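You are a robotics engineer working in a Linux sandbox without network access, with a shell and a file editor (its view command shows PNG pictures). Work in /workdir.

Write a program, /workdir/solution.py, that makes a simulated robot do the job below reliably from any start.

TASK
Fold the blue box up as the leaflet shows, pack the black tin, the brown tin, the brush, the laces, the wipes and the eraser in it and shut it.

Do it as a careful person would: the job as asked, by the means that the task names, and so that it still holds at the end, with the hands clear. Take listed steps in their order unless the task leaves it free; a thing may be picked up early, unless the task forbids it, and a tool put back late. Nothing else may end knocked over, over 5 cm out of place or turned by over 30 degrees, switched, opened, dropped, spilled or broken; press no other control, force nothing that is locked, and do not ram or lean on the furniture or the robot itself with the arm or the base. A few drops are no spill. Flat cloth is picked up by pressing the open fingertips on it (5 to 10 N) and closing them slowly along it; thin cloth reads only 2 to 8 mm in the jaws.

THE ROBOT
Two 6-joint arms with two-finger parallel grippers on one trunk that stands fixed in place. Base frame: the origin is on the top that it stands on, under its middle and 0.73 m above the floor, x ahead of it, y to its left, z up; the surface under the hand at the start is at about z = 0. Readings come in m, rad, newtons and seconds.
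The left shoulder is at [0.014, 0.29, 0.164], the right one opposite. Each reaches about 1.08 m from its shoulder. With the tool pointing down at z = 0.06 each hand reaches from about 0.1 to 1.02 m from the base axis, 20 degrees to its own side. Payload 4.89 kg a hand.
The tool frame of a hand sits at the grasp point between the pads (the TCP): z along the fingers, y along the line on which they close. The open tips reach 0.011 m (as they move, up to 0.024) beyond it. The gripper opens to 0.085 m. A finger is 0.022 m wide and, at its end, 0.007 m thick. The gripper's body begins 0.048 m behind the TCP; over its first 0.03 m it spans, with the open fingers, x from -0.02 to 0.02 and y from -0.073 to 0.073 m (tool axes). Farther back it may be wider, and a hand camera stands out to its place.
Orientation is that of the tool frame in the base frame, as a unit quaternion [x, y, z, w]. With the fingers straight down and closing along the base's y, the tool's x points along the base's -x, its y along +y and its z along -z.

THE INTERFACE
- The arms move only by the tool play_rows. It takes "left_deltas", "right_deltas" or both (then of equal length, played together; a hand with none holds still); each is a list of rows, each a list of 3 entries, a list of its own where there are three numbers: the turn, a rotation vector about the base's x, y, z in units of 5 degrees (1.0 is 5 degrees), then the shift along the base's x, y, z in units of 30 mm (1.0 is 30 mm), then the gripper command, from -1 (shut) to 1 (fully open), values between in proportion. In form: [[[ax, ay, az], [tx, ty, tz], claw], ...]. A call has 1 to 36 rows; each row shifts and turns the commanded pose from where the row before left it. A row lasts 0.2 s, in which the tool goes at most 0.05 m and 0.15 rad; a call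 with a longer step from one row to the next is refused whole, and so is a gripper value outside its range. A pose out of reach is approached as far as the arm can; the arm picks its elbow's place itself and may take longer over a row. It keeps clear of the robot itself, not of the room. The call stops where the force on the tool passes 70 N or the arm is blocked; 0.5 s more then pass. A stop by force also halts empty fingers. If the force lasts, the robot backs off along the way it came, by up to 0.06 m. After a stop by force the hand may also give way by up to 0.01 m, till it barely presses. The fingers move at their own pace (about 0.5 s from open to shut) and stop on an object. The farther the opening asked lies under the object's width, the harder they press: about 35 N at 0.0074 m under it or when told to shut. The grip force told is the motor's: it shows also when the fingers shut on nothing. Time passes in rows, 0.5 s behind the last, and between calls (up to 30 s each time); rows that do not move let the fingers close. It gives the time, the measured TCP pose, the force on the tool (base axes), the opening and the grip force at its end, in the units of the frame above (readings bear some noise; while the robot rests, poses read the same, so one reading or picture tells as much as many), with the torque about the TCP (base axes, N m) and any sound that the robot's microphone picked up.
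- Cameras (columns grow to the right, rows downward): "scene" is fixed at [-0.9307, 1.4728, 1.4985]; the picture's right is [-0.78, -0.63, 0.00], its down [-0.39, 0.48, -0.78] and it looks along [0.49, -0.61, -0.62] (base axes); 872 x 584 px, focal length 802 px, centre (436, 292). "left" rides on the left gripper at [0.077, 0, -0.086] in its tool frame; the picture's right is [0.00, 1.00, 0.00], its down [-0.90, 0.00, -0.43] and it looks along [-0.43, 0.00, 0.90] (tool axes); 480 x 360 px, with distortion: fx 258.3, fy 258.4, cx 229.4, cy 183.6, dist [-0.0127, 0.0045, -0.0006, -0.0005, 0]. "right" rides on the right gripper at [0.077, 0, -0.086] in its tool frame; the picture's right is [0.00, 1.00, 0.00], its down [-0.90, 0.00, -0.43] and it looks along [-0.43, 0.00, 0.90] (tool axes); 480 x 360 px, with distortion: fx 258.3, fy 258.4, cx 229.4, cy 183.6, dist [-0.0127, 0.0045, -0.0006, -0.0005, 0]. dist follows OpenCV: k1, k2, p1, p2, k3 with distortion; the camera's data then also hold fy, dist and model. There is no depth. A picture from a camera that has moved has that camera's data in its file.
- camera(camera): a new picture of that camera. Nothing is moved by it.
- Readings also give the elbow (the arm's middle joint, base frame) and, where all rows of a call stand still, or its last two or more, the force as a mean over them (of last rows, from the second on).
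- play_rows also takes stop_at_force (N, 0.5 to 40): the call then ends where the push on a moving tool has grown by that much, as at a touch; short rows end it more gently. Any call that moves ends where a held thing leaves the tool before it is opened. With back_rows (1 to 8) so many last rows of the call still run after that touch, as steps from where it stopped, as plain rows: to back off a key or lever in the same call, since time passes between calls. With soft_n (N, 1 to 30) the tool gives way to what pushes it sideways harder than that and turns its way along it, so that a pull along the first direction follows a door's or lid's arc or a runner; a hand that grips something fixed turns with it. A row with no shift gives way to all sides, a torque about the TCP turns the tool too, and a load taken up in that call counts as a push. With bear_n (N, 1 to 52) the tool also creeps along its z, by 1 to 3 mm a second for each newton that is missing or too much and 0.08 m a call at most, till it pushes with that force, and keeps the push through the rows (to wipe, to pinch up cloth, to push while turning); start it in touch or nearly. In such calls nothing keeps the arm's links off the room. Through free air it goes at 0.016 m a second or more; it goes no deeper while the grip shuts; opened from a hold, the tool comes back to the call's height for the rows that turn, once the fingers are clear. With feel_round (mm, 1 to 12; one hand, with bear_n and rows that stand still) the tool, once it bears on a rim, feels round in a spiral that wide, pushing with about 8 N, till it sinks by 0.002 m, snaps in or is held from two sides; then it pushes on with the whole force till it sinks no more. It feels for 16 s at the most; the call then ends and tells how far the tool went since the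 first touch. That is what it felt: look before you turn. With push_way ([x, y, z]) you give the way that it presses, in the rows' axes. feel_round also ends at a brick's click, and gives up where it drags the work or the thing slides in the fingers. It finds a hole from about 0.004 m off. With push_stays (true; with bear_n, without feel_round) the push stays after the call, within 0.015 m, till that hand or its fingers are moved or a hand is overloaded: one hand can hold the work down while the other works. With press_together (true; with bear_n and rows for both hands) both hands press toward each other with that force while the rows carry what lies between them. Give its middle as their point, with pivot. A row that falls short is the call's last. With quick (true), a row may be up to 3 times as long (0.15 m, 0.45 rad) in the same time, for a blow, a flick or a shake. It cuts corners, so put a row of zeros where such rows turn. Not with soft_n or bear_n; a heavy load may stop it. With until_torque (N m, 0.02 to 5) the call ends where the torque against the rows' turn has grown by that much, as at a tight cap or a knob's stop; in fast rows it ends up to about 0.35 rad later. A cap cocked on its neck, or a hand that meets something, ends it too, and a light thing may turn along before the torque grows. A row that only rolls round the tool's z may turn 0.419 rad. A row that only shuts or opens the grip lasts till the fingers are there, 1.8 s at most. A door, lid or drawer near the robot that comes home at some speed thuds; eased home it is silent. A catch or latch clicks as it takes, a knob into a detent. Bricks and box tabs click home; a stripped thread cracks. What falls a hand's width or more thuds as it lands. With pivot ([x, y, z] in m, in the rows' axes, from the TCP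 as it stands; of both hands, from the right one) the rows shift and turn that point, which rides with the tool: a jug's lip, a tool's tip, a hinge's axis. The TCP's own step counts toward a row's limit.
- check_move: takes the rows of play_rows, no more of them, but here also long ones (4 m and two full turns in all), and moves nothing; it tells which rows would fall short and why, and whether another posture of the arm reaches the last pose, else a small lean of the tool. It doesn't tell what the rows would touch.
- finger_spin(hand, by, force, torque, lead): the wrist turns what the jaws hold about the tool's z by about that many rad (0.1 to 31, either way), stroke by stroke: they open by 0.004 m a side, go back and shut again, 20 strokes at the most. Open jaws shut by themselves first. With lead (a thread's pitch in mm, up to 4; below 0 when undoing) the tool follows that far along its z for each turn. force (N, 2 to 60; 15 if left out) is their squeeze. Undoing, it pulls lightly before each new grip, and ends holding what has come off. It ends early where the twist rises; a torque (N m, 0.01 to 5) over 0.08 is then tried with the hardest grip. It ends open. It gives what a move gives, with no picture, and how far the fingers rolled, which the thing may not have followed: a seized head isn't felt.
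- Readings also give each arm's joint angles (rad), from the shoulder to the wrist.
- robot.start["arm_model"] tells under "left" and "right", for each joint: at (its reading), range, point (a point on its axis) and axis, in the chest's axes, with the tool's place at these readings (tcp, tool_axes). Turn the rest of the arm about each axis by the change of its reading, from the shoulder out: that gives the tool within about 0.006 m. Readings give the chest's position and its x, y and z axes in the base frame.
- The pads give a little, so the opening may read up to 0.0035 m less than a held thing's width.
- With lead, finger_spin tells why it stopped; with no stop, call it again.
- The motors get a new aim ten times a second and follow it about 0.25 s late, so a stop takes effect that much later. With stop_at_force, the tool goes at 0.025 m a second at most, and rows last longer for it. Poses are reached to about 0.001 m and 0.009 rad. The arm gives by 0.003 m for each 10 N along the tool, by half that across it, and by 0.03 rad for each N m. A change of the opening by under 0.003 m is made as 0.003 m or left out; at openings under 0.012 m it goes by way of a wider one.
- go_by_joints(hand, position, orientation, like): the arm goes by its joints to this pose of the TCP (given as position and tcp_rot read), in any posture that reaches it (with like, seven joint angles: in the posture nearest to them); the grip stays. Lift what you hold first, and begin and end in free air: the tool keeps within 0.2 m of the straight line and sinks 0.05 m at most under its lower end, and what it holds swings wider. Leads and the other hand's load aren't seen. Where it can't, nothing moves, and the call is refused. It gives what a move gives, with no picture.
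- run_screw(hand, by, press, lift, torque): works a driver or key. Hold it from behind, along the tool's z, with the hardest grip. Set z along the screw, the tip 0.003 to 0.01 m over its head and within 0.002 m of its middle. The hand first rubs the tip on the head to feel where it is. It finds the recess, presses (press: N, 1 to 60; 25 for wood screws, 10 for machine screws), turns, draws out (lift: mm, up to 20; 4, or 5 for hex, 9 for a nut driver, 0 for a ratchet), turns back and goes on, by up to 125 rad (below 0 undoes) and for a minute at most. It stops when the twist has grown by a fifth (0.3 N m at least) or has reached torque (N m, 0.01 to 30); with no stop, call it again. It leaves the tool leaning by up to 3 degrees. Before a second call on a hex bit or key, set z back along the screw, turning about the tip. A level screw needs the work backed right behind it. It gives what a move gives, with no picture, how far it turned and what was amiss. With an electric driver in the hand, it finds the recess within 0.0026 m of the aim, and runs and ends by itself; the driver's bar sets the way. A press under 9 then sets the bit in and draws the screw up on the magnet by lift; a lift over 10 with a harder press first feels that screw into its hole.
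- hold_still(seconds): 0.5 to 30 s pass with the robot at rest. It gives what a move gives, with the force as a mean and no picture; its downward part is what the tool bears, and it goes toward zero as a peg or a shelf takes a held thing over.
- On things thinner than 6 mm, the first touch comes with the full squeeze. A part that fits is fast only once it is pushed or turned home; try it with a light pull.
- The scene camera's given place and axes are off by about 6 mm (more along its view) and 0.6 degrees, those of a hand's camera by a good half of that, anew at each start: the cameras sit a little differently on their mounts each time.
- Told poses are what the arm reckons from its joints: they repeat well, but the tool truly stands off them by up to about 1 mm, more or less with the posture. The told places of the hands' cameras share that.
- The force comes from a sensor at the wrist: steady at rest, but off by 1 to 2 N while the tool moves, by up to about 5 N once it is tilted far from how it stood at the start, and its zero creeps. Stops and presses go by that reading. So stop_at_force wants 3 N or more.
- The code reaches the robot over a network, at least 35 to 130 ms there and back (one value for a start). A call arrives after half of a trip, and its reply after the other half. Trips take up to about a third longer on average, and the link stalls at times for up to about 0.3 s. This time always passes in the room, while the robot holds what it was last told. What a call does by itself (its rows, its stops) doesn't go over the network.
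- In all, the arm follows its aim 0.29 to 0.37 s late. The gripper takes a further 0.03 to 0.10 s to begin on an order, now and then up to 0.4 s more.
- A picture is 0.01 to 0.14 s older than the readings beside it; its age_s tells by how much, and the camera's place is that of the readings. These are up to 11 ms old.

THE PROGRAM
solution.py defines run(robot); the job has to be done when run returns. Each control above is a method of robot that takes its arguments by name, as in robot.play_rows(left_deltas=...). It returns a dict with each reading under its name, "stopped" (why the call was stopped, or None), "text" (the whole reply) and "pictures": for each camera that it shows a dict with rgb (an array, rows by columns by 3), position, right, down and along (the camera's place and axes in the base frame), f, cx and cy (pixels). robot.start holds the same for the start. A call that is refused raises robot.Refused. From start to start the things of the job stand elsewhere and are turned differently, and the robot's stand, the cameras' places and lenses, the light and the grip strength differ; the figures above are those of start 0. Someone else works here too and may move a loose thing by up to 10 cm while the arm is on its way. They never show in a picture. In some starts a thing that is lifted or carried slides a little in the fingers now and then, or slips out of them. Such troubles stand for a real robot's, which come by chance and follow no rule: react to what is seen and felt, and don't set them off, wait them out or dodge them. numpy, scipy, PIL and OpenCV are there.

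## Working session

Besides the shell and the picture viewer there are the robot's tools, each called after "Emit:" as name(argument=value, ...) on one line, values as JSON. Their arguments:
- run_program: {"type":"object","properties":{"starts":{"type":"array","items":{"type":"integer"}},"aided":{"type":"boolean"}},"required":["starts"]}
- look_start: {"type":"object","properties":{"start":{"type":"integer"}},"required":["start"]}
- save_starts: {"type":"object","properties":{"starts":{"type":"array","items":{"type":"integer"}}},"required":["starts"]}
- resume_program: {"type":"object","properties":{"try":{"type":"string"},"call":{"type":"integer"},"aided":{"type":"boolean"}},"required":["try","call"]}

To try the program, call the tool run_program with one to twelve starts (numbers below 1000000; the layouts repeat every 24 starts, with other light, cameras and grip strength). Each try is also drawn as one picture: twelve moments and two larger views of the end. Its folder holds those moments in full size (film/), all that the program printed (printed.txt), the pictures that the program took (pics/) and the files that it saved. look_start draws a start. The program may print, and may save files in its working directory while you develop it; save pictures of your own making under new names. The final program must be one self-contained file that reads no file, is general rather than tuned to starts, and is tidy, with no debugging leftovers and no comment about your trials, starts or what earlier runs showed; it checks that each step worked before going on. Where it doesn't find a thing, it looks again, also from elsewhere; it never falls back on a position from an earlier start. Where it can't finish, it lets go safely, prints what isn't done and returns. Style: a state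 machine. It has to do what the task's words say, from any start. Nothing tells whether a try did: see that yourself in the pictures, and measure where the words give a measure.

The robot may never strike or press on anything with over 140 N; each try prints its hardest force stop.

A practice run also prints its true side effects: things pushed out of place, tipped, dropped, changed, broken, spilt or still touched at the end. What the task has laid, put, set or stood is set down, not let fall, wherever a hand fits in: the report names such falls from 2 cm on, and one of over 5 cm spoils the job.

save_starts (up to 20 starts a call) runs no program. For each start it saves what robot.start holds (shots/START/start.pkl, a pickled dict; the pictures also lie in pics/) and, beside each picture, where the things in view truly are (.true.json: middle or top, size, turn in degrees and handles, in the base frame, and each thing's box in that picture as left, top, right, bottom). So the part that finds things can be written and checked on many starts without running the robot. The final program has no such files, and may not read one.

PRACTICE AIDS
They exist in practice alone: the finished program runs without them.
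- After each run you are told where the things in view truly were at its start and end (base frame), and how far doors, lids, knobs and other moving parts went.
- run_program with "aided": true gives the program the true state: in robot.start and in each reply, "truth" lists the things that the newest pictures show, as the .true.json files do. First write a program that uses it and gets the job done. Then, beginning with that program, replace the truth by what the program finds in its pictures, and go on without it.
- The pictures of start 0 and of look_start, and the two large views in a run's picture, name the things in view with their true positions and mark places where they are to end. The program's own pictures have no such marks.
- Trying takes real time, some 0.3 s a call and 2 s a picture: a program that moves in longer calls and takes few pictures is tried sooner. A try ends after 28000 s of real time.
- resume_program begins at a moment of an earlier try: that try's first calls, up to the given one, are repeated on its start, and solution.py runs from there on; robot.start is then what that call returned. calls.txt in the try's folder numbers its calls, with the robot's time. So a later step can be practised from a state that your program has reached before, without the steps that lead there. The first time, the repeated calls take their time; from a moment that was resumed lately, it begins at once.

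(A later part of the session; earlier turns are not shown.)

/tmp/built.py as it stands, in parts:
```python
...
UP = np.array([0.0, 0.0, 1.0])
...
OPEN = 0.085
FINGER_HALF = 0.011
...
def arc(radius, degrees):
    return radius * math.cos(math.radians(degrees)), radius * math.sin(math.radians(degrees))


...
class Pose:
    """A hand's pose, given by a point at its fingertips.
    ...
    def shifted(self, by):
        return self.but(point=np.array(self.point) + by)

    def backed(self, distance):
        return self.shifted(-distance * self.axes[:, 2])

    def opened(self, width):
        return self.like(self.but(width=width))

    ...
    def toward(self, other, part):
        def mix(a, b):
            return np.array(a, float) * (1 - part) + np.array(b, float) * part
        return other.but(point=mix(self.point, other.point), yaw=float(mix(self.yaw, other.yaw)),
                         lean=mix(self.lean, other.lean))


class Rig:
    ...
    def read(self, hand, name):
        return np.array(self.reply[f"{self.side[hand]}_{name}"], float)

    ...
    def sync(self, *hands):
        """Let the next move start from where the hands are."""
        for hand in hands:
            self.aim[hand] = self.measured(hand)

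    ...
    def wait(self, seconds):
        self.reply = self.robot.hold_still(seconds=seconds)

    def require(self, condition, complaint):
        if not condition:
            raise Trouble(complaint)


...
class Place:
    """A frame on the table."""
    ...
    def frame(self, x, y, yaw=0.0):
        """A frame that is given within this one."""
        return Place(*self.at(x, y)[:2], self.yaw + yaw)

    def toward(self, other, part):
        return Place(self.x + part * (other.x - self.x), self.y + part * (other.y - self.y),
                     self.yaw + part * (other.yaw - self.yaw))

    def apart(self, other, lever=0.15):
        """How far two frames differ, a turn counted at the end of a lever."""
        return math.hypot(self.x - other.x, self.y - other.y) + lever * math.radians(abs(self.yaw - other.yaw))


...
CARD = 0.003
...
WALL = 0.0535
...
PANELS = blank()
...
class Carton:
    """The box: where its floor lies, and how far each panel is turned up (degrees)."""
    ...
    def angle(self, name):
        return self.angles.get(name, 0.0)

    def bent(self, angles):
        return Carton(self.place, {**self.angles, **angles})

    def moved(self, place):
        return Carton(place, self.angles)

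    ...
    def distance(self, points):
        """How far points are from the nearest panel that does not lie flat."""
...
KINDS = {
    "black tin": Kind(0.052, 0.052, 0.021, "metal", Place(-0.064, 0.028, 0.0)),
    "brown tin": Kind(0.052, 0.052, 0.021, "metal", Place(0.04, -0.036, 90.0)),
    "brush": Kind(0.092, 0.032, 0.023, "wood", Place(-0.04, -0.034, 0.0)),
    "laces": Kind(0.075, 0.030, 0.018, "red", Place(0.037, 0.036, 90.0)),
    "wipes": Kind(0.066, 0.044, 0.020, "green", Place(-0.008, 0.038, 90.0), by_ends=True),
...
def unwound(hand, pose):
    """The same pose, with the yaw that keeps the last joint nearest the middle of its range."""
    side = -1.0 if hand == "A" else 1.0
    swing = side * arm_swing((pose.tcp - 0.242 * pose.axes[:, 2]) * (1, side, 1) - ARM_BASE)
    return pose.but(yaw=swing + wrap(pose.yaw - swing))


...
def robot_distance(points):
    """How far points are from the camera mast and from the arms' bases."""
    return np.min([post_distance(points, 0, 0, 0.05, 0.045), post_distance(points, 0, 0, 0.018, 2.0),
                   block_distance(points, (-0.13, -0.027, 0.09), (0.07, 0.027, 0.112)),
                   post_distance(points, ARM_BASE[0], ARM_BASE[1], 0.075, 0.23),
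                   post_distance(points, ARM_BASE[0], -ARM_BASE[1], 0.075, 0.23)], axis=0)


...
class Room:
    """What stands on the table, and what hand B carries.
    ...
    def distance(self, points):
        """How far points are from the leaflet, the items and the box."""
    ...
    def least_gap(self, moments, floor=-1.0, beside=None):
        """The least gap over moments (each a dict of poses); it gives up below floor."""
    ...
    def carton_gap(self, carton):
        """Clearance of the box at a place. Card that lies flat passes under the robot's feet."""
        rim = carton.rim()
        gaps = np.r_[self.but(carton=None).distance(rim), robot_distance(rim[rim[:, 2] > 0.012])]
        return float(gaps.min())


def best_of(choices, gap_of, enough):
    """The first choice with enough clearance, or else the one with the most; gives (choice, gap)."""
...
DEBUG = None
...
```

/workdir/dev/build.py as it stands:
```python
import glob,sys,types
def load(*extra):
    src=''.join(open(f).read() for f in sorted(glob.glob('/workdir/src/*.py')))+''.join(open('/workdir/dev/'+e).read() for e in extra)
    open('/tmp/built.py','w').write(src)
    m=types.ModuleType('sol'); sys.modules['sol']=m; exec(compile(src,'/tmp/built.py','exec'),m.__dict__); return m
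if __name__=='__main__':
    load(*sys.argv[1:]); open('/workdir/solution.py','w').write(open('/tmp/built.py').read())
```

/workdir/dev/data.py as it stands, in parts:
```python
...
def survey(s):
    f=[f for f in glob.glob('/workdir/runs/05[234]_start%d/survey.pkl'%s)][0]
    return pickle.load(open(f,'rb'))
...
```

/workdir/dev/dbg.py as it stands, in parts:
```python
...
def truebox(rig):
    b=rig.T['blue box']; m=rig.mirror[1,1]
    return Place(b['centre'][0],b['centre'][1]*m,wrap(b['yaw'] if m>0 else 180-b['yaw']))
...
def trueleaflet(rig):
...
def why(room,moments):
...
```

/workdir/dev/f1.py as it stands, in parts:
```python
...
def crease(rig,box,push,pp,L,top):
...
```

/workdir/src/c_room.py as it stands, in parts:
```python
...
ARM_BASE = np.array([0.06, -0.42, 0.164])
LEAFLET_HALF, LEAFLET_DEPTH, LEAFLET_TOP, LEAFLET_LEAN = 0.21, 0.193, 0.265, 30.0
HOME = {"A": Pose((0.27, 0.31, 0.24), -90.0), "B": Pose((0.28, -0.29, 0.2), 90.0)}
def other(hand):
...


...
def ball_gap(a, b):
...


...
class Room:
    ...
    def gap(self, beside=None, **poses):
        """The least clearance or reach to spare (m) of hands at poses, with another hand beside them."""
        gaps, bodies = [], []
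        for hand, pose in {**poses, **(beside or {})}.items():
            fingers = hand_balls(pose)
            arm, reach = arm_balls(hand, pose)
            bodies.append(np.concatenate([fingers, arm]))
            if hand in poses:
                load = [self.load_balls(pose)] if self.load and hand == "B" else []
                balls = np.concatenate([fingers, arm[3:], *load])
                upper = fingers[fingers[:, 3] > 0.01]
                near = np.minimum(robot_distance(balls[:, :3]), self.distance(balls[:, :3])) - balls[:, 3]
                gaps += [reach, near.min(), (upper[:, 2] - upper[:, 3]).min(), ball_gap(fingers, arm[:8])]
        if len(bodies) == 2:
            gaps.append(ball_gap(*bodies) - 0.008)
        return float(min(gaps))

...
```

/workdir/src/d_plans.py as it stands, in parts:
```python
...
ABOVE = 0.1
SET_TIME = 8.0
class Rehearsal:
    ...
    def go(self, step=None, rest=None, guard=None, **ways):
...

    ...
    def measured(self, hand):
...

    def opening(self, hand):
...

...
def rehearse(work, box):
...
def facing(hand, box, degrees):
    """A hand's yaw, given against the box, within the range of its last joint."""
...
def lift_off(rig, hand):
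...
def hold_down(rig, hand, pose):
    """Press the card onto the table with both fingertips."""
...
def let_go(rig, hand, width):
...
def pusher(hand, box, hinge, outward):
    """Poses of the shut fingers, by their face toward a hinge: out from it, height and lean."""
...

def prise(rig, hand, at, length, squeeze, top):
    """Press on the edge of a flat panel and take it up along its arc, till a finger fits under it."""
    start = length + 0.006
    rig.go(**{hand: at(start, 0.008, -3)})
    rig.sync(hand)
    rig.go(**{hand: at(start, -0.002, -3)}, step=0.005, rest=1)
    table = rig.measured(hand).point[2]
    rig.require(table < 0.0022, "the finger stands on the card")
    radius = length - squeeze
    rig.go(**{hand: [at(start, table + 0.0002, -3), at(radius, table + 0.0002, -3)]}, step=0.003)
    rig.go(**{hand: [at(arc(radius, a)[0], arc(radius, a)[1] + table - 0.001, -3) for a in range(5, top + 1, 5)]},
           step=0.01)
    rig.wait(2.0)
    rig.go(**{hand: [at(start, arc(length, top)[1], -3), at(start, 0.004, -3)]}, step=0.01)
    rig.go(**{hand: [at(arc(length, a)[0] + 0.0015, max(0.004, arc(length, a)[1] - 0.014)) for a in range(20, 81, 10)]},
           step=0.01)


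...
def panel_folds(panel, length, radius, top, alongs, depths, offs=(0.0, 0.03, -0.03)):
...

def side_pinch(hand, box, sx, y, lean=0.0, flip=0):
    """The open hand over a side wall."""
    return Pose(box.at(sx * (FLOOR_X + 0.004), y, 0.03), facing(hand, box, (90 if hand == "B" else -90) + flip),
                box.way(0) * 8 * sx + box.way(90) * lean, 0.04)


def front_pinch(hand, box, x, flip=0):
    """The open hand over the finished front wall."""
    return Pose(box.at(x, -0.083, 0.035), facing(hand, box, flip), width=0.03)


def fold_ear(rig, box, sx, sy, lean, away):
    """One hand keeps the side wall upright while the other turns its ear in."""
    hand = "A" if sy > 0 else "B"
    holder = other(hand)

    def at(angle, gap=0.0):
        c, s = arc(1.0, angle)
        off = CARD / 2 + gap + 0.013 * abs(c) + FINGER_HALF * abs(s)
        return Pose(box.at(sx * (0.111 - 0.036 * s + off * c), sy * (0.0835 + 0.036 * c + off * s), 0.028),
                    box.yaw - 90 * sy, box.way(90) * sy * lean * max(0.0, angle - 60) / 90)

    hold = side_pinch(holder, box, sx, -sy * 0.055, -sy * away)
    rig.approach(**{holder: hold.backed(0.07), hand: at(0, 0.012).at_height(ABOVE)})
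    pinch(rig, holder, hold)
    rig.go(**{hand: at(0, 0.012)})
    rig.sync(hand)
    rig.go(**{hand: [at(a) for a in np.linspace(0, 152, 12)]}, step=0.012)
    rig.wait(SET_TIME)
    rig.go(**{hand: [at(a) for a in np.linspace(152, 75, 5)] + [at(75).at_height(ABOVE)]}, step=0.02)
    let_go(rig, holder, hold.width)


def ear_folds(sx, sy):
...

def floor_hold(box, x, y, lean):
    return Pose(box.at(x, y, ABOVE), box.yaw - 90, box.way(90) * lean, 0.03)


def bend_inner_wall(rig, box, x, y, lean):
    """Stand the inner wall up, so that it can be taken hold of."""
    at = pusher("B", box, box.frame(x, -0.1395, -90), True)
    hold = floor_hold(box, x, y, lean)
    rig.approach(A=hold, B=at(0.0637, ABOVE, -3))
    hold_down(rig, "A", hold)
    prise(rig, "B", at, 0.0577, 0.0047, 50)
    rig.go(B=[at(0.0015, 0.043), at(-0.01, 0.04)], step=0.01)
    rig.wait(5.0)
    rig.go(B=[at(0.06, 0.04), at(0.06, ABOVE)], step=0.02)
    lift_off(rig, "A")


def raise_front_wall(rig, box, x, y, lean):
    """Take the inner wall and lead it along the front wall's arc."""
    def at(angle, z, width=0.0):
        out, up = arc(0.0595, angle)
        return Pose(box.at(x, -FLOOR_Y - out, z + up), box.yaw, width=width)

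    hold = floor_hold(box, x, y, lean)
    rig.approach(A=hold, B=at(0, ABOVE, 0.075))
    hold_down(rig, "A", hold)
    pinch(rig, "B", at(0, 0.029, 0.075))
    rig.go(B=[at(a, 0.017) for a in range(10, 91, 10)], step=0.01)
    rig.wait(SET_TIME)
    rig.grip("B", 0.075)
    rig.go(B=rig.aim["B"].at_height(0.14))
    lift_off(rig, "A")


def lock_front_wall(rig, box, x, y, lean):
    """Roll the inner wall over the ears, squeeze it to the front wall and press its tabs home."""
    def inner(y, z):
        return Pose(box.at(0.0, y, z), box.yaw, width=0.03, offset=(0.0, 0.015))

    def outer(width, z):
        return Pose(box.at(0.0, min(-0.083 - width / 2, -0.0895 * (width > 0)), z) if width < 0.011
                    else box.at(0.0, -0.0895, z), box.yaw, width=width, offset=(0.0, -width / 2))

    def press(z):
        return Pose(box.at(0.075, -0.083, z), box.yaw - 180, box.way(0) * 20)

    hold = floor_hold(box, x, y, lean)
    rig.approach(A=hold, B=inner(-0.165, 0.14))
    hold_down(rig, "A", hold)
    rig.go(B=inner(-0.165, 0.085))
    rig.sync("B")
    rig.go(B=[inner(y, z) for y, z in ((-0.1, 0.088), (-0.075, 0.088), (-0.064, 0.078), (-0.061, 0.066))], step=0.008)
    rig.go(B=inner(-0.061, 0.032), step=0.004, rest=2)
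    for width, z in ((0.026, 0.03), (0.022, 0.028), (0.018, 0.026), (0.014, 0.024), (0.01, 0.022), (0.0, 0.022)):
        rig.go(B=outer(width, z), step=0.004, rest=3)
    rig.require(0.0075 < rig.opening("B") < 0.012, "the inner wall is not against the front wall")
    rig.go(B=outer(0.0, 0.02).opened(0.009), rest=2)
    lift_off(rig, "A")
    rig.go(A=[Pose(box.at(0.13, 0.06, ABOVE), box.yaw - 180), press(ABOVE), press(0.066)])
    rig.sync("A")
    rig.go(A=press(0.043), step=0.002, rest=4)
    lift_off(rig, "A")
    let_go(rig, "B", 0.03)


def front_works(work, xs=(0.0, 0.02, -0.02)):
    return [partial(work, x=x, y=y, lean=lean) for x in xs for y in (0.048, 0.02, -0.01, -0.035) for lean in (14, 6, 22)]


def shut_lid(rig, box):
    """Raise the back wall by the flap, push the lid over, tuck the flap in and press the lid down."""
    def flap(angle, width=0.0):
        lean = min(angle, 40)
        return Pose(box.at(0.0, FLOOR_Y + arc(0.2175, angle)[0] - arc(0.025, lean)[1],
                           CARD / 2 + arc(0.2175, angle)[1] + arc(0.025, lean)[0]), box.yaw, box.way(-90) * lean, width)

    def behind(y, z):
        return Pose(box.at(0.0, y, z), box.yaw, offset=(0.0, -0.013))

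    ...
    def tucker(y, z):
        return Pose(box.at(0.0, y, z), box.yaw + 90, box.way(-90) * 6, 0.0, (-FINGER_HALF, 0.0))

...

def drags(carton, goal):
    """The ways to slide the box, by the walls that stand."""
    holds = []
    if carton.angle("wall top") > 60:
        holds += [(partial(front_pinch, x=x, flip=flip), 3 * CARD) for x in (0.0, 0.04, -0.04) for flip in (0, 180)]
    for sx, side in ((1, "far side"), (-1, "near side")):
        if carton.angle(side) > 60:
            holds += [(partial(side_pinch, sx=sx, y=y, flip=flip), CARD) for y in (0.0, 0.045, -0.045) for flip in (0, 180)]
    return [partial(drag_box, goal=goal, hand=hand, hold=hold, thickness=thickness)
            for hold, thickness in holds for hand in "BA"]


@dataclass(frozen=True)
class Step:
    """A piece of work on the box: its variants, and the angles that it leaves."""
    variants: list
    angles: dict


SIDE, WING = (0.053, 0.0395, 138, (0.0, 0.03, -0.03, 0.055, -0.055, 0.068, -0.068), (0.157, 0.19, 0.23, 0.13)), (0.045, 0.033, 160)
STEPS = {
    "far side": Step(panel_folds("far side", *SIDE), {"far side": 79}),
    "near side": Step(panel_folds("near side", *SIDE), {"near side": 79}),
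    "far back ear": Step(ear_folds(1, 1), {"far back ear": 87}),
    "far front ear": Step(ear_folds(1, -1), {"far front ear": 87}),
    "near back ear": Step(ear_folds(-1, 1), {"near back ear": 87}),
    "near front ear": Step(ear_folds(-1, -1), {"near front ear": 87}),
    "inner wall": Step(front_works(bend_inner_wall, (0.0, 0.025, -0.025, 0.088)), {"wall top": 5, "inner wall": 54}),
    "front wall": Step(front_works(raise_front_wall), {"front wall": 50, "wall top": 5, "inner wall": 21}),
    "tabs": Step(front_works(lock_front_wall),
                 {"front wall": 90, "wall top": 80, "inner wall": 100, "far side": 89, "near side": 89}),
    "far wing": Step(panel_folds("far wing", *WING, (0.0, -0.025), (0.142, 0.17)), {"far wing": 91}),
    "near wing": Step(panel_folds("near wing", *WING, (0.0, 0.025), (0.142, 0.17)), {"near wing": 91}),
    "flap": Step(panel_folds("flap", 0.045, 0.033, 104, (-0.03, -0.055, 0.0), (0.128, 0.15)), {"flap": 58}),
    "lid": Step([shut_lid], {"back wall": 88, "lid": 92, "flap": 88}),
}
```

```bash
cd /workdir
python - <<'EOF'
p='src/d_plans.py'; s=open(p).read()
a=s.index('def lock_front_wall'); b=s.index('def front_works')
s=s[:a]+'''def lock_front_wall(rig, box, x, y, lean):
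    """Roll the inner wall over the ears, squeeze it to the front wall and press its tabs home."""
    def inner(y, z):
        return Pose(box.at(-0.02, y, z), box.yaw, width=0.03, offset=(0.0, 0.015))

    def outer(width, y, z):
        return Pose(box.at(-0.02, y, z), box.yaw, width=width, offset=(0.0, -width / 2))

    def press(z):
        return Pose(box.at(0.075, -0.083, z), box.yaw - 180, box.way(0) * 20)

    hold = floor_hold(box, x, y, lean)
    rig.approach(A=hold, B=inner(-0.165, 0.14))
    hold_down(rig, "A", hold)
    rig.go(B=inner(-0.165, 0.085))
    rig.sync("B")
    rig.go(B=[inner(-0.1, 0.088), inner(-0.075, 0.088), inner(-0.064, 0.078), inner(-0.061, 0.066)], step=0.008)
    rig.go(B=inner(-0.061, 0.032), step=0.004, rest=2)
    for width in (0.026, 0.022, 0.018, 0.014, 0.01):
        rig.go(B=outer(width, max(-0.0895, -0.083 - width / 2), 0.017 + width / 2), step=0.004, rest=3)
    rig.go(B=outer(0.0, -0.083, 0.022), step=0.004, rest=3)
    rig.require(0.0075 < rig.opening("B") < 0.012, "the inner wall is not against the front wall")
    rig.go(B=outer(0.0, -0.083, 0.02).opened(0.009), rest=2)
    lift_off(rig, "A")
    rig.go(A=[Pose(box.at(0.1, 0.06, ABOVE), box.yaw - 180), press(ABOVE), press(0.066)])
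    rig.sync("A")
    rig.go(A=press(0.043), step=0.002, rest=4)
    lift_off(rig, "A")
    let_go(rig, "B", 0.03)


'''+s[b:]
s=s.replace("def shut_lid(rig, box):","def shut_lid(rig, box, tilt):")
s=s.replace("return Pose(box.at(0.0, y, z), box.yaw, offset=(0.0, -0.013))","return Pose(box.at(0.0, y, z), box.yaw, box.way(0) * tilt, offset=(0.0, -0.013))")
s=s.replace("box.yaw + 90, box.way(-90) * 6, 0.0, (-FINGER_HALF, 0.0))","box.yaw + 90, box.way(-90) * 6 + box.way(0) * tilt, 0.0, (-FINGER_HALF, 0.0))")
a=s.index('def drags(')
s=s[:a]+'''def drags(carton, goal):
    """The ways to slide the box, by the walls that stand."""
    holds = []
    if carton.angle("wall top") > 60:
        holds += [(partial(front_pinch, x=x), 3 * CARD) for x in (0.0, 0.04, -0.04)]
    for sx, side in ((1, "far side"), (-1, "near side")):
        if carton.angle(side) > 60:
            holds += [(partial(side_pinch, sx=sx, y=y), CARD) for y in (0.0, 0.045, -0.045)]
    if carton.angle("inner wall") > 35 and carton.angle("front wall") < 15:
        holds += [(partial(inner_pinch, x=x), CARD) for x in (0.0, 0.04, 0.085, -0.04)]
    return [partial(drag_box, goal=goal, hand=hand, hold=partial(hold, flip=flip), thickness=thickness)
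            for hold, thickness in holds for flip in (0, 180) for hand in "BA"]


HOVER = 0.075


@dataclass(frozen=True)
class Grasp:
    """A way to hold an item: turned against it, leaning about the closing axis and canted across it."""
    kind: Kind
    hand: str
    twist: float
    lean: float = 0.0
    cant: float = 0.0
    play: float = 0.024

    @property
    def span(self):
        return self.kind.width if self.kind.round or self.twist % 180 == 0 else self.kind.length

    def pose(self, place, rise=0.0):
        """The hand, shut on the item."""
        ahead, aside = arc(1.0, self.lean)
        z = max(self.kind.height - 0.004 - 0.008 * ahead, 0.003 + FINGER_HALF * abs(aside)) + rise
        way = place.way(self.twist)
        lean = way * self.lean + place.way(self.twist + 90) * self.cant
        return unwound(self.hand, Pose(place.at(0, 0, z) - 0.008 * aside * way, place.yaw + self.twist, lean, self.span))

    def around(self, place):
        """The hand, open round the item."""
        return self.pose(place).opened(min(OPEN, self.span + self.play))

    def gap(self, room, place, floor=-1.0):
        pose = self.around(place)
        poses = [pose, pose.backed(0.035), pose.backed(HOVER), pose.shifted(UP * 0.045)]
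        return room.least_gap([{self.hand: p} for p in poses], floor)

    def slots(self, box):
        """The item's places in the box that it can be set into from this grasp."""
        kind = self.kind
        if self.cant or not kind.round and (self.twist % 180 != 0) != kind.by_ends:
            return []
        return [box.frame(kind.slot.x, kind.slot.y, kind.slot.yaw + flip - self.twist * kind.round) for flip in (0, 180)]

    def setting(self, place, rise):
        """The hand's poses for setting the item down and leaving it."""
        pose = self.pose(place, rise).opened(self.span + 0.006)
        return [pose, pose.backed(0.03), pose.backed(HOVER)]


def grasps(kind):
    """All ways to hold an item, the plainest first."""
    twists = range(0, 360, 30) if kind.round else (0, 180, 90, 270) if kind.length < 0.07 else (0, 180)
    leans = [0] + [sign * lean for lean in (12, 24, 34, 42, 50, 56) for sign in (1, -1)]
    return ([Grasp(kind, "B", twist, lean, 0, play) for lean in leans for play in (0.024, 0.014) for twist in twists]
            + [Grasp(kind, "A", twist, lean, cant, 0.016) for cant in (0, 10, -10) for lean in leans[:5] for twist in twists])


def try_slot(rig, box, grasp, flip):
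    rig.go(B=grasp.setting(grasp.slots(box)[flip], CARD))


def packings(kind):
    return [partial(try_slot, grasp=Grasp(kind, "B", 90 * kind.by_ends), flip=flip) for flip in (0, 1)]


# ---------------------------------------------------------------------------------------------
# The order of the work, and where on the table each step is done.

ENOUGH, LEAST = 0.012, 0.003


@dataclass(frozen=True)
class Step:
    """A piece of work: its variants, a good place for the box, and the angles that it leaves."""
    variants: list
    place: Place
    angles: dict = field(default_factory=dict)


SIDE = (0.053, 0.0395, 138, (0.0, 0.03, -0.03, 0.055, -0.055, 0.068, -0.068), (0.157, 0.19, 0.23, 0.13))
WING = (0.045, 0.033, 160)
MIDDLE, WINGS, FRONT = Place(0.2, 0.0, 0.0), Place(0.2, -0.06, 15.0), Place(0.22, -0.09, 0.0)
STEPS = {
    "far side": Step(panel_folds("far side", *SIDE), Place(0.14, 0.13, 5.0), {"far side": 79}),
    "near side": Step(panel_folds("near side", *SIDE), Place(0.19, 0.12, 10.0), {"near side": 79}),
    "far back ear": Step(ear_folds(1, 1), MIDDLE, {"far back ear": 87}),
    "far front ear": Step(ear_folds(1, -1), MIDDLE, {"far front ear": 87}),
    "near back ear": Step(ear_folds(-1, 1), MIDDLE, {"near back ear": 87}),
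    "near front ear": Step(ear_folds(-1, -1), MIDDLE, {"near front ear": 87}),
    "inner wall": Step(front_works(bend_inner_wall, (0.0, 0.025, -0.025, 0.088)), MIDDLE, {"wall top": 5, "inner wall": 54}),
    "front wall": Step(front_works(raise_front_wall), MIDDLE, {"front wall": 50, "wall top": 5, "inner wall": 21}),
    "tabs": Step(front_works(lock_front_wall), MIDDLE,
                 {"front wall": 90, "wall top": 80, "inner wall": 100, "far side": 89, "near side": 89}),
    "far wing": Step(panel_folds("far wing", *WING, (0.0, -0.025), (0.142, 0.17)), WINGS, {"far wing": 91}),
    "near wing": Step(panel_folds("near wing", *WING, (0.0, 0.025), (0.142, 0.17)), WINGS, {"near wing": 91}),
    "flap": Step(panel_folds("flap", 0.045, 0.033, 104, (-0.03, -0.055, 0.0), (0.128, 0.15)), FRONT, {"flap": 58}),
    **{name: Step(packings(kind), FRONT) for name, kind in KINDS.items()},
    "lid": Step([partial(shut_lid, tilt=tilt) for tilt in (0, 6, 12)], FRONT, {"back wall": 88, "lid": 92, "flap": 88}),
}


def choose(room, variants, box):
    """The variant of a piece of work that has room at the box's place, and its clearance."""
    return best_of(variants, lambda work, floor: room.least_gap(rehearse(work, box), floor), ENOUGH)


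def steps_gap(room, carton, names, floor=-1.0):
    """The clearance for some steps, all done where the box lies."""
    least = 1.0
    for name in names:
        angles = STEPS[name].angles
        for part in (0.25, 1.0):
            rim = carton.bent({panel: part * angle for panel, angle in angles.items()}).rim()
            rim = rim[rim[:, 2] > 0.012]
            least = min([least, *room.distance(rim), *robot_distance(rim)])
        if least > floor:
            least = min(least, choose(room, STEPS[name].variants, carton.place)[1])
        if least <= floor:
            break
        carton = carton.bent(angles)
    return least


def slide_gap(room, carton, goal):
    """The clearance for sliding the box to a place; it may stay as close to things as it starts."""
    gaps = [room.carton_gap(carton.moved(carton.place.toward(goal, part))) for part in np.linspace(0, 1, 6)]
    return min(min(gaps) + max(0.0, ENOUGH - gaps[0]), gaps[-1], choose(room, drags(carton, goal), carton.place)[1])


def itinerary(leaflet, carton, names):
    """For each step in its order, the box as it is to lie before that step."""
    room, names, course = Room(leaflet), list(names), {}
    if not drags(carton, carton.place):
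        first, _ = best_of([name for name in ("far side", "inner wall") if name in names],
                           lambda name, floor: steps_gap(room, carton, [name], floor), ENOUGH)
        names.sort(key=lambda name: name != first)
    shifts = sorted(itertools.product((0, 0.01, -0.01, 0.02, -0.02, 0.035), (0, 0.015, -0.015, 0.03, -0.03), (0, 4, -4)),
                    key=lambda shift: Place(*shift).apart(Place(0, 0, 0)))
    for index, name in enumerate(names):
        near = STEPS[name].place
        group = [later for later in names[index:] if STEPS[later].place == near]
        if drags(carton, near) and (not course or names[index - 1] not in STEPS or STEPS[names[index - 1]].place != near
                                    or index == 1 or steps_gap(room, carton, [name], LEAST) <= LEAST):
            def gap_of(place, floor):
                gap = steps_gap(room, carton.moved(place), group, floor)
                return gap if gap <= floor or place == carton.place else min(gap, slide_gap(room, carton, place))

            places = [carton.place] + [Place(near.x + x, near.y + y, near.yaw + yaw) for x, y, yaw in shifts]
            place, gap = best_of(places, gap_of, ENOUGH)
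            if DEBUG is not None: DEBUG.append((name, place, gap))
            carton = carton.moved(place)
        course[name] = carton
        carton = carton.bent(STEPS[name].angles)
    return course
'''
s=s.replace('''def fold_ear(''','''def inner_pinch(hand, box, x, flip=0):
    """The open hand over the inner wall, while the front wall still lies flat."""
    return Pose(box.at(x, -0.146, 0.029), facing(hand, box, flip), width=0.075)


def fold_ear(''')
s=s.replace("def front_pinch(hand, box, x, flip=0):","def front_pinch(hand, box, x, flip=0):")
open(p,'w').write(s)
EOF
cat > /tmp/t3.py <<'EOF'
import sys,time; sys.path.insert(0,'/workdir/dev')
import build,data,numpy as np
S=build.load('dbg.py')
for s in eval(sys.argv[1]):
    r=data.R(data.survey(s)[1]); l=S.trueleaflet(r); c=S.Carton(S.truebox(r)); t=time.time(); S.DEBUG=[]
    co=S.itinerary(l,c,S.STEPS); f=list(co)[0]
    print(s,f,'%d'%(S.steps_gap(S.Room(l),c,[f])*1e3),*['| %s %.0f,%.0f,%.0f g%d'%(n,p.x*1e3,p.y*1e3,p.yaw,g*1e3) for n,p,g in S.DEBUG],'%.0fs'%(time.time()-t),flush=True)
EOF
(timeout 550 python /tmp/t3.py "range(12)" > /tmp/o1 &  timeout 550 python /tmp/t3.py "range(12,24)" > /tmp/o2; wait; cat /tmp/o1 /tmp/o2)
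```

```text
0 far side 12 | near side 200,135,10 g15 | far back ear 220,0,-4 g10 | far wing 200,-60,15 g18 | flap 220,-90,0 g15 17s
1 far side 28 | near side 233,122,-8 g15 | far back ear 220,0,-4 g10 | far wing 200,-60,15 g18 | flap 220,-90,0 g15 14s
2 inner wall 14 | far side 150,130,5 g12 | near side 200,135,10 g15 | far back ear 210,0,4 g2 | tabs 210,-15,4 g2 | far wing 200,-60,15 g12 | flap 220,-90,0 g15 15s
3 far side 18 | near side 104,184,-8 g13 | far back ear 200,0,0 g-21 | tabs 210,-30,4 g-1 | far wing 200,-60,15 g12 | flap 220,-90,0 g15 41s
4 far side 15 | near side 200,135,10 g15 | far back ear 220,0,4 g10 | far wing 200,-60,15 g15 | flap 220,-90,0 g15 16s
5 far side 28 | near side 200,135,10 g15 | far back ear 220,0,-4 g10 | far wing 200,-60,15 g18 | flap 220,-90,0 g15 15s
6 far side 8 | near side 200,135,10 g13 | far back ear 210,0,4 g0 | far wing 200,-60,15 g12 | flap 220,-90,0 g15 19s
7 far side 19 | near side 94,224,1 g21 | far back ear 235,30,4 g-7 | far wing 200,-60,15 g17 | flap 220,-90,0 g15 35s
8 far side 14 | near side 200,135,10 g15 | far back ear 220,0,-4 g10 | far wing 200,-60,15 g18 | flap 220,-90,0 g15 12s
9 far side 12 | near side 200,135,10 g15 | far back ear 220,0,-4 g10 | far wing 200,-60,15 g18 | flap 220,-90,0 g15 11s
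10 inner wall 15 | far side 175,160,9 g12 | near side 200,135,10 g15 | far back ear 220,0,4 g10 | far wing 200,-60,15 g18 | flap 220,-90,0 g15 15s
11 far side 23 | near side 175,167,20 g16 | far back ear 220,0,-4 g10 | far wing 200,-60,15 g18 | flap 220,-90,0 g15 11s
12 far side 17 | near side 200,135,10 g15 | far back ear 220,0,-4 g10 | far wing 200,-60,15 g18 | flap 220,-90,0 g15 13s
13 far side 23 | near side 200,135,10 g15 | far back ear 220,0,4 g10 | far wing 200,-60,15 g18 | flap 220,-90,0 g15 11s
14 far side 12 | near side 200,135,10 g15 | far back ear 220,0,4 g10 | far wing 200,-60,15 g13 | flap 220,-90,0 g15 17s
15 inner wall 15 | far side 150,130,5 g12 | near side 200,135,10 g15 | far back ear 220,0,4 g9 | far wing 200,-60,15 g18 | flap 220,-90,0 g15 17s
16 far side 23 | near side 200,135,10 g15 | far back ear 220,0,0 g10 | far wing 200,-60,15 g15 | flap 220,-90,0 g15 13s
17 far side 24 | near side 200,135,10 g15 | far back ear 220,0,-4 g10 | far wing 200,-60,15 g18 | flap 220,-90,0 g15 13s
18 far side 19 | near side 242,40,37 g12 | far back ear 220,0,-4 g10 | far wing 200,-60,15 g18 | flap 220,-90,0 g15 14s
19 far side -23 | near side 200,135,10 g12 | far back ear 220,0,-4 g10 | far wing 200,-60,15 g14 | flap 220,-90,0 g15 17s
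20 inner wall 18 | far side 175,160,9 g11 | near side 200,135,10 g15 | far back ear 220,0,-4 g10 | far wing 200,-60,15 g18 | flap 220,-90,0 g15 19s
21 far side 28 | near side 200,135,10 g15 | far back ear 220,0,-4 g10 | far wing 200,-60,15 g18 | flap 220,-90,0 g15 13s
22 far side 17 | near side 200,135,10 g15 | far back ear 210,15,0 g4 | far wing 200,-60,15 g12 | flap 220,-90,0 g15 13s
23 far side 17 | near side 200,135,10 g15 | far back ear 220,0,-4 g10 | far wing 200,-60,15 g18 | flap 220,-90,0 g15 14s
```

```bash
cd /workdir && cat > /tmp/t4.py <<'EOF'
import sys,time; sys.path.insert(0,'/workdir/dev')
import build,data,numpy as np
S=build.load('dbg.py')
def rep(s,pl,names):
    r=data.R(data.survey(s)[1]); room=S.Room(S.trueleaflet(r)); box=S.Place(*pl) if pl else S.truebox(r); c=S.Carton(box)
    if pl:
        for n in S.STEPS:
            if n==names[0]: break
            c=c.bent(S.STEPS[n].angles)
    print(s,pl,'carton %d'%(room.carton_gap(c)*1e3))
    for n in names:
        w,g=S.choose(room,S.STEPS[n].variants,box)
        if S.steps_gap(room,c,[n])<.012: print('    ',n,'all %d'%(S.steps_gap(room,c,[n])*1e3),S.why(room,S.rehearse(w,box)),list(w.keywords.values())[-6:])
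        c=c.bent(S.STEPS[n].angles)
G=list(S.STEPS)[2:9]
rep(19,None,['far side']); rep(19,None,['inner wall']); rep(6,None,['far side']); rep(6,None,['inner wall'])
for pl in ((.2,0,0),(.22,0,0),(.205,0,8),(.21,-.01,12),(.2,.02,10)): rep(6,pl,G)
EOF
python /tmp/t4.py
```

```text
19 None carton 123
     far side all -23 (0.0132, 'AB', '(37, 21)', 17, 22) ['B', -0.068, True, 0.13, -0.038000000000000006, 0]
19 None carton 123
     inner wall all -33 (-0.0332, 'A', 'reach', 2, 20) [-0.025, -0.035, 6]
6 None carton 13
     far side all 8 (0.0085, 'B', 'room1', 4, 22) ['B', -0.068, False, 0.19, -0.068, 0]
6 None carton 13
     inner wall all 2 (0.0124, 'A', 'reach', 2, 20) [0.088, 0.02, 6]
6 (0.2, 0, 0) carton -7
     tabs all -4 (0.0108, 'AB', '(18, 18)', 23, 24) [0.0, 0.048, 14]
6 (0.22, 0, 0) carton -25
     far back ear all -5 (-0.0052, 'A', 'room16', 4, 14) [1, 1, 12, 0]
     far front ear all 5 (0.006, 'A', 'room16', 2, 14) [1, -1, 12, 0]
     tabs all -8 (0.0108, 'AB', '(18, 18)', 23, 24) [0.0, 0.048, 14]
6 (0.205, 0, 8) carton 19
     near front ear all 0 (-0.0002, 'A', 'robot19', 3, 14) [-1, -1, 0, 12]
     tabs all -2 (0.0108, 'AB', '(18, 18)', 23, 24) [0.0, 0.048, 14]
6 (0.21, -0.01, 12) carton 30
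     near back ear all 6 (0.0063, 'A', 'robot9', 6, 14) [-1, 1, 20, 6]
     near front ear all -22 (-0.0222, 'A', 'robot9', 2, 14) [-1, -1, 0, 12]
     tabs all -1 (0.0108, 'AB', '(18, 18)', 23, 24) [0.0, 0.048, 14]
6 (0.2, 0.02, 10) carton 30
     tabs all -4 (0.0108, 'AB', '(18, 18)', 23, 24) [0.0, 0.048, 14]
```

```bash
cd /workdir && python - <<'EOF'
p='src/d_plans.py'; s=open(p).read()
a=s.index('def prise('); b=s.index('def side_pinch')
s=s[:a]+'''@dataclass(frozen=True)
class Crease:
    """How to bend a flat panel: its length, how hard (m) and how far its edge is prised up, and
    at what radius and to what angle it is then pushed."""
    panel: str
    length: float
    squeeze: float
    prised: int
    radius: float
    top: float


def prise(rig, hand, at, crease):
    """Press on the edge of a flat panel and take it up along its arc, till a finger fits under it."""
    start, radius = crease.length + 0.006, crease.length - crease.squeeze
    rig.go(**{hand: at(start, 0.008, -3)})
    rig.sync(hand)
    rig.go(**{hand: at(start, -0.002, -3)}, step=0.005, rest=1)
    table = rig.measured(hand).point[2]
    rig.require(table < 0.0022, "the finger stands on the card")
    rig.go(**{hand: [at(start, table + 0.0002, -3), at(radius, table + 0.0002, -3)]}, step=0.003)
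    way = [arc(radius, angle) for angle in range(5, crease.prised + 1, 5)]
    rig.go(**{hand: [at(out, up + table - 0.001, -3) for out, up in way]}, step=0.01)
    rig.wait(2.0)
    rig.go(**{hand: [at(start, way[-1][1] + 0.004, -3), at(start, 0.004, -3)]}, step=0.01)


def fold_panel(rig, box, crease, hand, along, outward, depth, aside, twist, lean):
    """One hand holds the card down while the other turns a flat panel up and over."""
    panel, holder = PANELS[crease.panel], other(hand)
    hinge = box.frame(*panel.hinge, panel.out)
    at = pusher(hand, box, hinge.frame(0.0, along), outward)
    hold = Pose(hinge.at(-depth, aside, ABOVE), facing(holder, box, panel.out + twist), hinge.way(180) * lean, 0.06)
    rig.approach(**{holder: hold, hand: at(crease.length + 0.006, ABOVE, -3)})
    hold_down(rig, holder, hold)
    prise(rig, hand, at, crease)
    edge = [arc(crease.length, angle) for angle in range(20, 81, 10)]
    rig.go(**{hand: [at(out + CARD / 2, max(0.004, up - 0.014)) for out, up in edge]}, step=0.01)
    way = [at(crease.radius * c + CARD / 2 * s, crease.radius * s + CARD / 2 * (1 - c))
           for c, s in (arc(1.0, angle) for angle in np.linspace(90, crease.top, 7))]
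    rig.go(**{hand: way}, step=0.01)
    rig.wait(SET_TIME)
    clear = crease.length * (0.5 if crease.top > 120 else 0.9)
    rig.go(**{hand: way[::-1] + [at(clear, crease.length - 0.012), at(clear, ABOVE)]}, step=0.02)
    lift_off(rig, holder)


def panel_folds(crease, alongs, depths):
    return [partial(fold_panel, crease=crease, hand=hand, along=along, outward=outward, depth=depth, aside=along + off,
                    twist=twist, lean=lean)
            for twist, lean in ((0, 10), (180, 10), (0, -6)) for off in (0.0, 0.03, -0.03) for depth in depths
            for along in alongs for outward in (True, False) for hand in "AB"]


def side_folds(panel):
    return panel_folds(Crease(panel, 0.053, 0.006, 40, 0.0395, 138), (0.0, 0.03, -0.03, 0.055, -0.055, 0.068, -0.068),
                       (0.157, 0.19, 0.23, 0.13))


def wing_folds(panel, along):
    return panel_folds(Crease(panel, 0.045, 0.006, 40, 0.033, 160), (0.0, along), (0.142, 0.17))


def inner_wall_folds():
    return panel_folds(Crease("wall top", 0.0577, 0.0047, 50, 0.041, 106), (0.0, 0.025, -0.025, 0.088),
                       (0.185, 0.155, 0.13, 0.11))


def flap_folds():
    return panel_folds(Crease("flap", 0.045, 0.006, 40, 0.033, 104), (-0.03, -0.055, 0.0), (0.128, 0.15))


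'''+s[b:]
a=s.index('def bend_inner_wall'); b=s.index('def raise_front_wall'); s=s[:a]+s[b:]
s=s.replace('''def front_works(work, xs=(0.0, 0.02, -0.02)):
    return [partial(work, x=x, y=y, lean=lean) for x in xs for y in (0.048, 0.02, -0.01, -0.035) for lean in (14, 6, 22)]''','''def front_works(work):
    return [partial(work, x=x, lean=lean) for x in (0.0, 0.025, -0.025) for lean in (14, 22)]''')
s=s.replace("def floor_hold(box, x, y, lean):\n    return Pose(box.at(x, y, ABOVE)","def floor_hold(box, x, lean):\n    return Pose(box.at(x, 0.048, ABOVE)").replace("(rig, box, x, y, lean)","(rig, box, x, lean)").replace("floor_hold(box, x, y, lean)","floor_hold(box, x, lean)")
a=s.index('SIDE = (0.053'); b=s.index('MIDDLE, WINGS'); s=s[:a]+s[b:]
s=s.replace('panel_folds("far side", *SIDE)','side_folds("far side")').replace('panel_folds("near side", *SIDE), Place(0.19, 0.12, 10.0)','side_folds("near side"), Place(0.2, 0.135, 10.0)')
s=s.replace('front_works(bend_inner_wall, (0.0, 0.025, -0.025, 0.088))','inner_wall_folds()')
s=s.replace('panel_folds("far wing", *WING, (0.0, -0.025), (0.142, 0.17))','wing_folds("far wing", -0.025)').replace('panel_folds("near wing", *WING, (0.0, 0.025), (0.142, 0.17))','wing_folds("near wing", 0.025)')
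s=s.replace('panel_folds("flap", 0.045, 0.033, 104, (-0.03, -0.055, 0.0), (0.128, 0.15))','flap_folds()')
s=s.replace("MIDDLE, WINGS, FRONT = Place(0.2, 0.0, 0.0)","MIDDLE, WINGS, FRONT = Place(0.2, 0.015, 8.0)")
s=s.replace("ENOUGH, LEAST = 0.012, 0.003","ENOUGH, LEAST = 0.01, 0.003")
s=s.replace('''            rim = carton.bent({panel: part * angle for panel, angle in angles.items()}).rim()
''','''            rim = carton.bent({panel: (1 - part) * carton.angle(panel) + part * angles[panel] for panel in angles}).rim()
''')
open(p,'w').write(s)
p='src/c_room.py'; s=open(p).read()
s=s.replace('''                gaps += [reach, near.min(), (upper[:, 2] - upper[:, 3]).min(), ball_gap(fingers, arm[:8])]
''','''                gaps += [reach, near.min(), (upper[:, 2] - upper[:, 3]).min(), ball_gap(fingers, arm[:8]),
                         max(pose.point[0] - TABLE_BACK, pose.point[2] * 10)]
''').replace("LEAFLET_HALF, LEAFLET_DEPTH","TABLE_BACK = -0.025\nLEAFLET_HALF, LEAFLET_DEPTH",1)
open(p,'w').write(s)
EOF
(timeout 550 python /tmp/t3.py "range(12)" > /tmp/o1 &  timeout 550 python /tmp/t3.py "range(12,24)" > /tmp/o2; wait; cat /tmp/o1 /tmp/o2)
```

```text
0 far side 19 | near side 200,135,10 g15 | far back ear 200,15,8 g10 | far wing 200,-60,15 g11 | flap 220,-90,0 g15 10s
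1 far side 28 | near side 233,122,-8 g15 | far back ear 200,15,8 g10 | far wing 200,-60,15 g11 | flap 220,-90,0 g15 3s
2 inner wall 18 | far side 140,130,5 g10 | near side 200,135,10 g11 | far back ear 200,15,8 g10 | far wing 200,-60,15 g11 | flap 220,-90,0 g15 10s
3 far side 18 | near side 200,135,10 g15 | far back ear 200,15,8 g10 | far wing 200,-60,15 g11 | flap 220,-90,0 g15 9s
4 far side 15 | near side 200,135,10 g15 | far back ear 200,15,8 g10 | far wing 200,-60,15 g11 | flap 220,-90,0 g15 5s
5 far side 28 | near side 200,135,10 g15 | far back ear 200,15,8 g10 | far wing 200,-60,15 g11 | flap 220,-90,0 g15 2s
6 far side 8 | near side 200,135,10 g13 | far back ear 200,15,8 g10 | far wing 200,-60,15 g11 | flap 220,-90,0 g15 5s
7 far side 19 | near side 200,135,10 g15 | far back ear 200,15,8 g10 | far wing 200,-60,15 g11 | flap 220,-90,0 g15 9s
8 far side 14 | near side 200,135,10 g15 | far back ear 200,15,8 g10 | far wing 200,-60,15 g11 | flap 220,-90,0 g15 9s
9 far side 21 | near side 200,135,10 g15 | far back ear 200,15,8 g10 | far wing 200,-60,15 g11 | flap 220,-90,0 g15 8s
10 inner wall 15 | far side 175,160,9 g10 | near side 200,135,10 g15 | far back ear 200,15,8 g10 | far wing 200,-60,15 g11 | flap 220,-90,0 g15 8s
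11 far side 23 | near side 175,167,20 g16 | far back ear 200,15,8 g10 | far wing 200,-60,15 g11 | flap 220,-90,0 g15 2s
12 far side 17 | near side 153,222,10 g11 | far back ear 200,15,8 g10 | far wing 200,-60,15 g11 | flap 220,-90,0 g15 3s
13 far side 11 | near side 200,135,10 g15 | far back ear 200,15,8 g10 | far wing 200,-60,15 g11 | flap 220,-90,0 g15 5s
14 far side 12 | near side 200,135,10 g15 | far back ear 200,15,8 g10 | far wing 200,-60,15 g11 | flap 220,-90,0 g15 8s
15 inner wall 12 | far side 140,130,5 g10 | near side 200,135,10 g11 | far back ear 200,15,8 g10 | far wing 200,-60,15 g11 | flap 220,-90,0 g15 8s
16 far side 23 | near side 200,135,10 g15 | far back ear 200,15,8 g10 | far wing 200,-60,15 g11 | flap 220,-90,0 g15 5s
17 far side 11 | near side 200,135,10 g15 | far back ear 200,15,8 g10 | far wing 200,-60,15 g11 | flap 220,-90,0 g15 2s
18 far side 19 | near side 242,40,37 g12 | far back ear 200,15,8 g10 | far wing 200,-60,15 g11 | flap 220,-90,0 g15 2s
19 inner wall 2 | far side 160,130,9 g10 | near side 200,135,10 g15 | far back ear 200,15,8 g10 | far wing 200,-60,15 g11 | flap 220,-90,0 g15 7s
20 inner wall 15 | far side 175,160,9 g11 | near side 200,135,10 g15 | far back ear 200,15,8 g10 | far wing 200,-60,15 g11 | flap 220,-90,0 g15 8s
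21 far side 28 | near side 200,135,10 g15 | far back ear 200,15,8 g10 | far wing 200,-60,15 g11 | flap 220,-90,0 g15 2s
22 far side 17 | near side 200,135,10 g15 | far back ear 190,15,4 g9 | far wing 200,-60,15 g11 | flap 220,-90,0 g15 10s
23 far side 21 | near side 200,135,10 g15 | far back ear 200,15,8 g10 | far wing 200,-60,15 g11 | flap 220,-90,0 g15 8s
```

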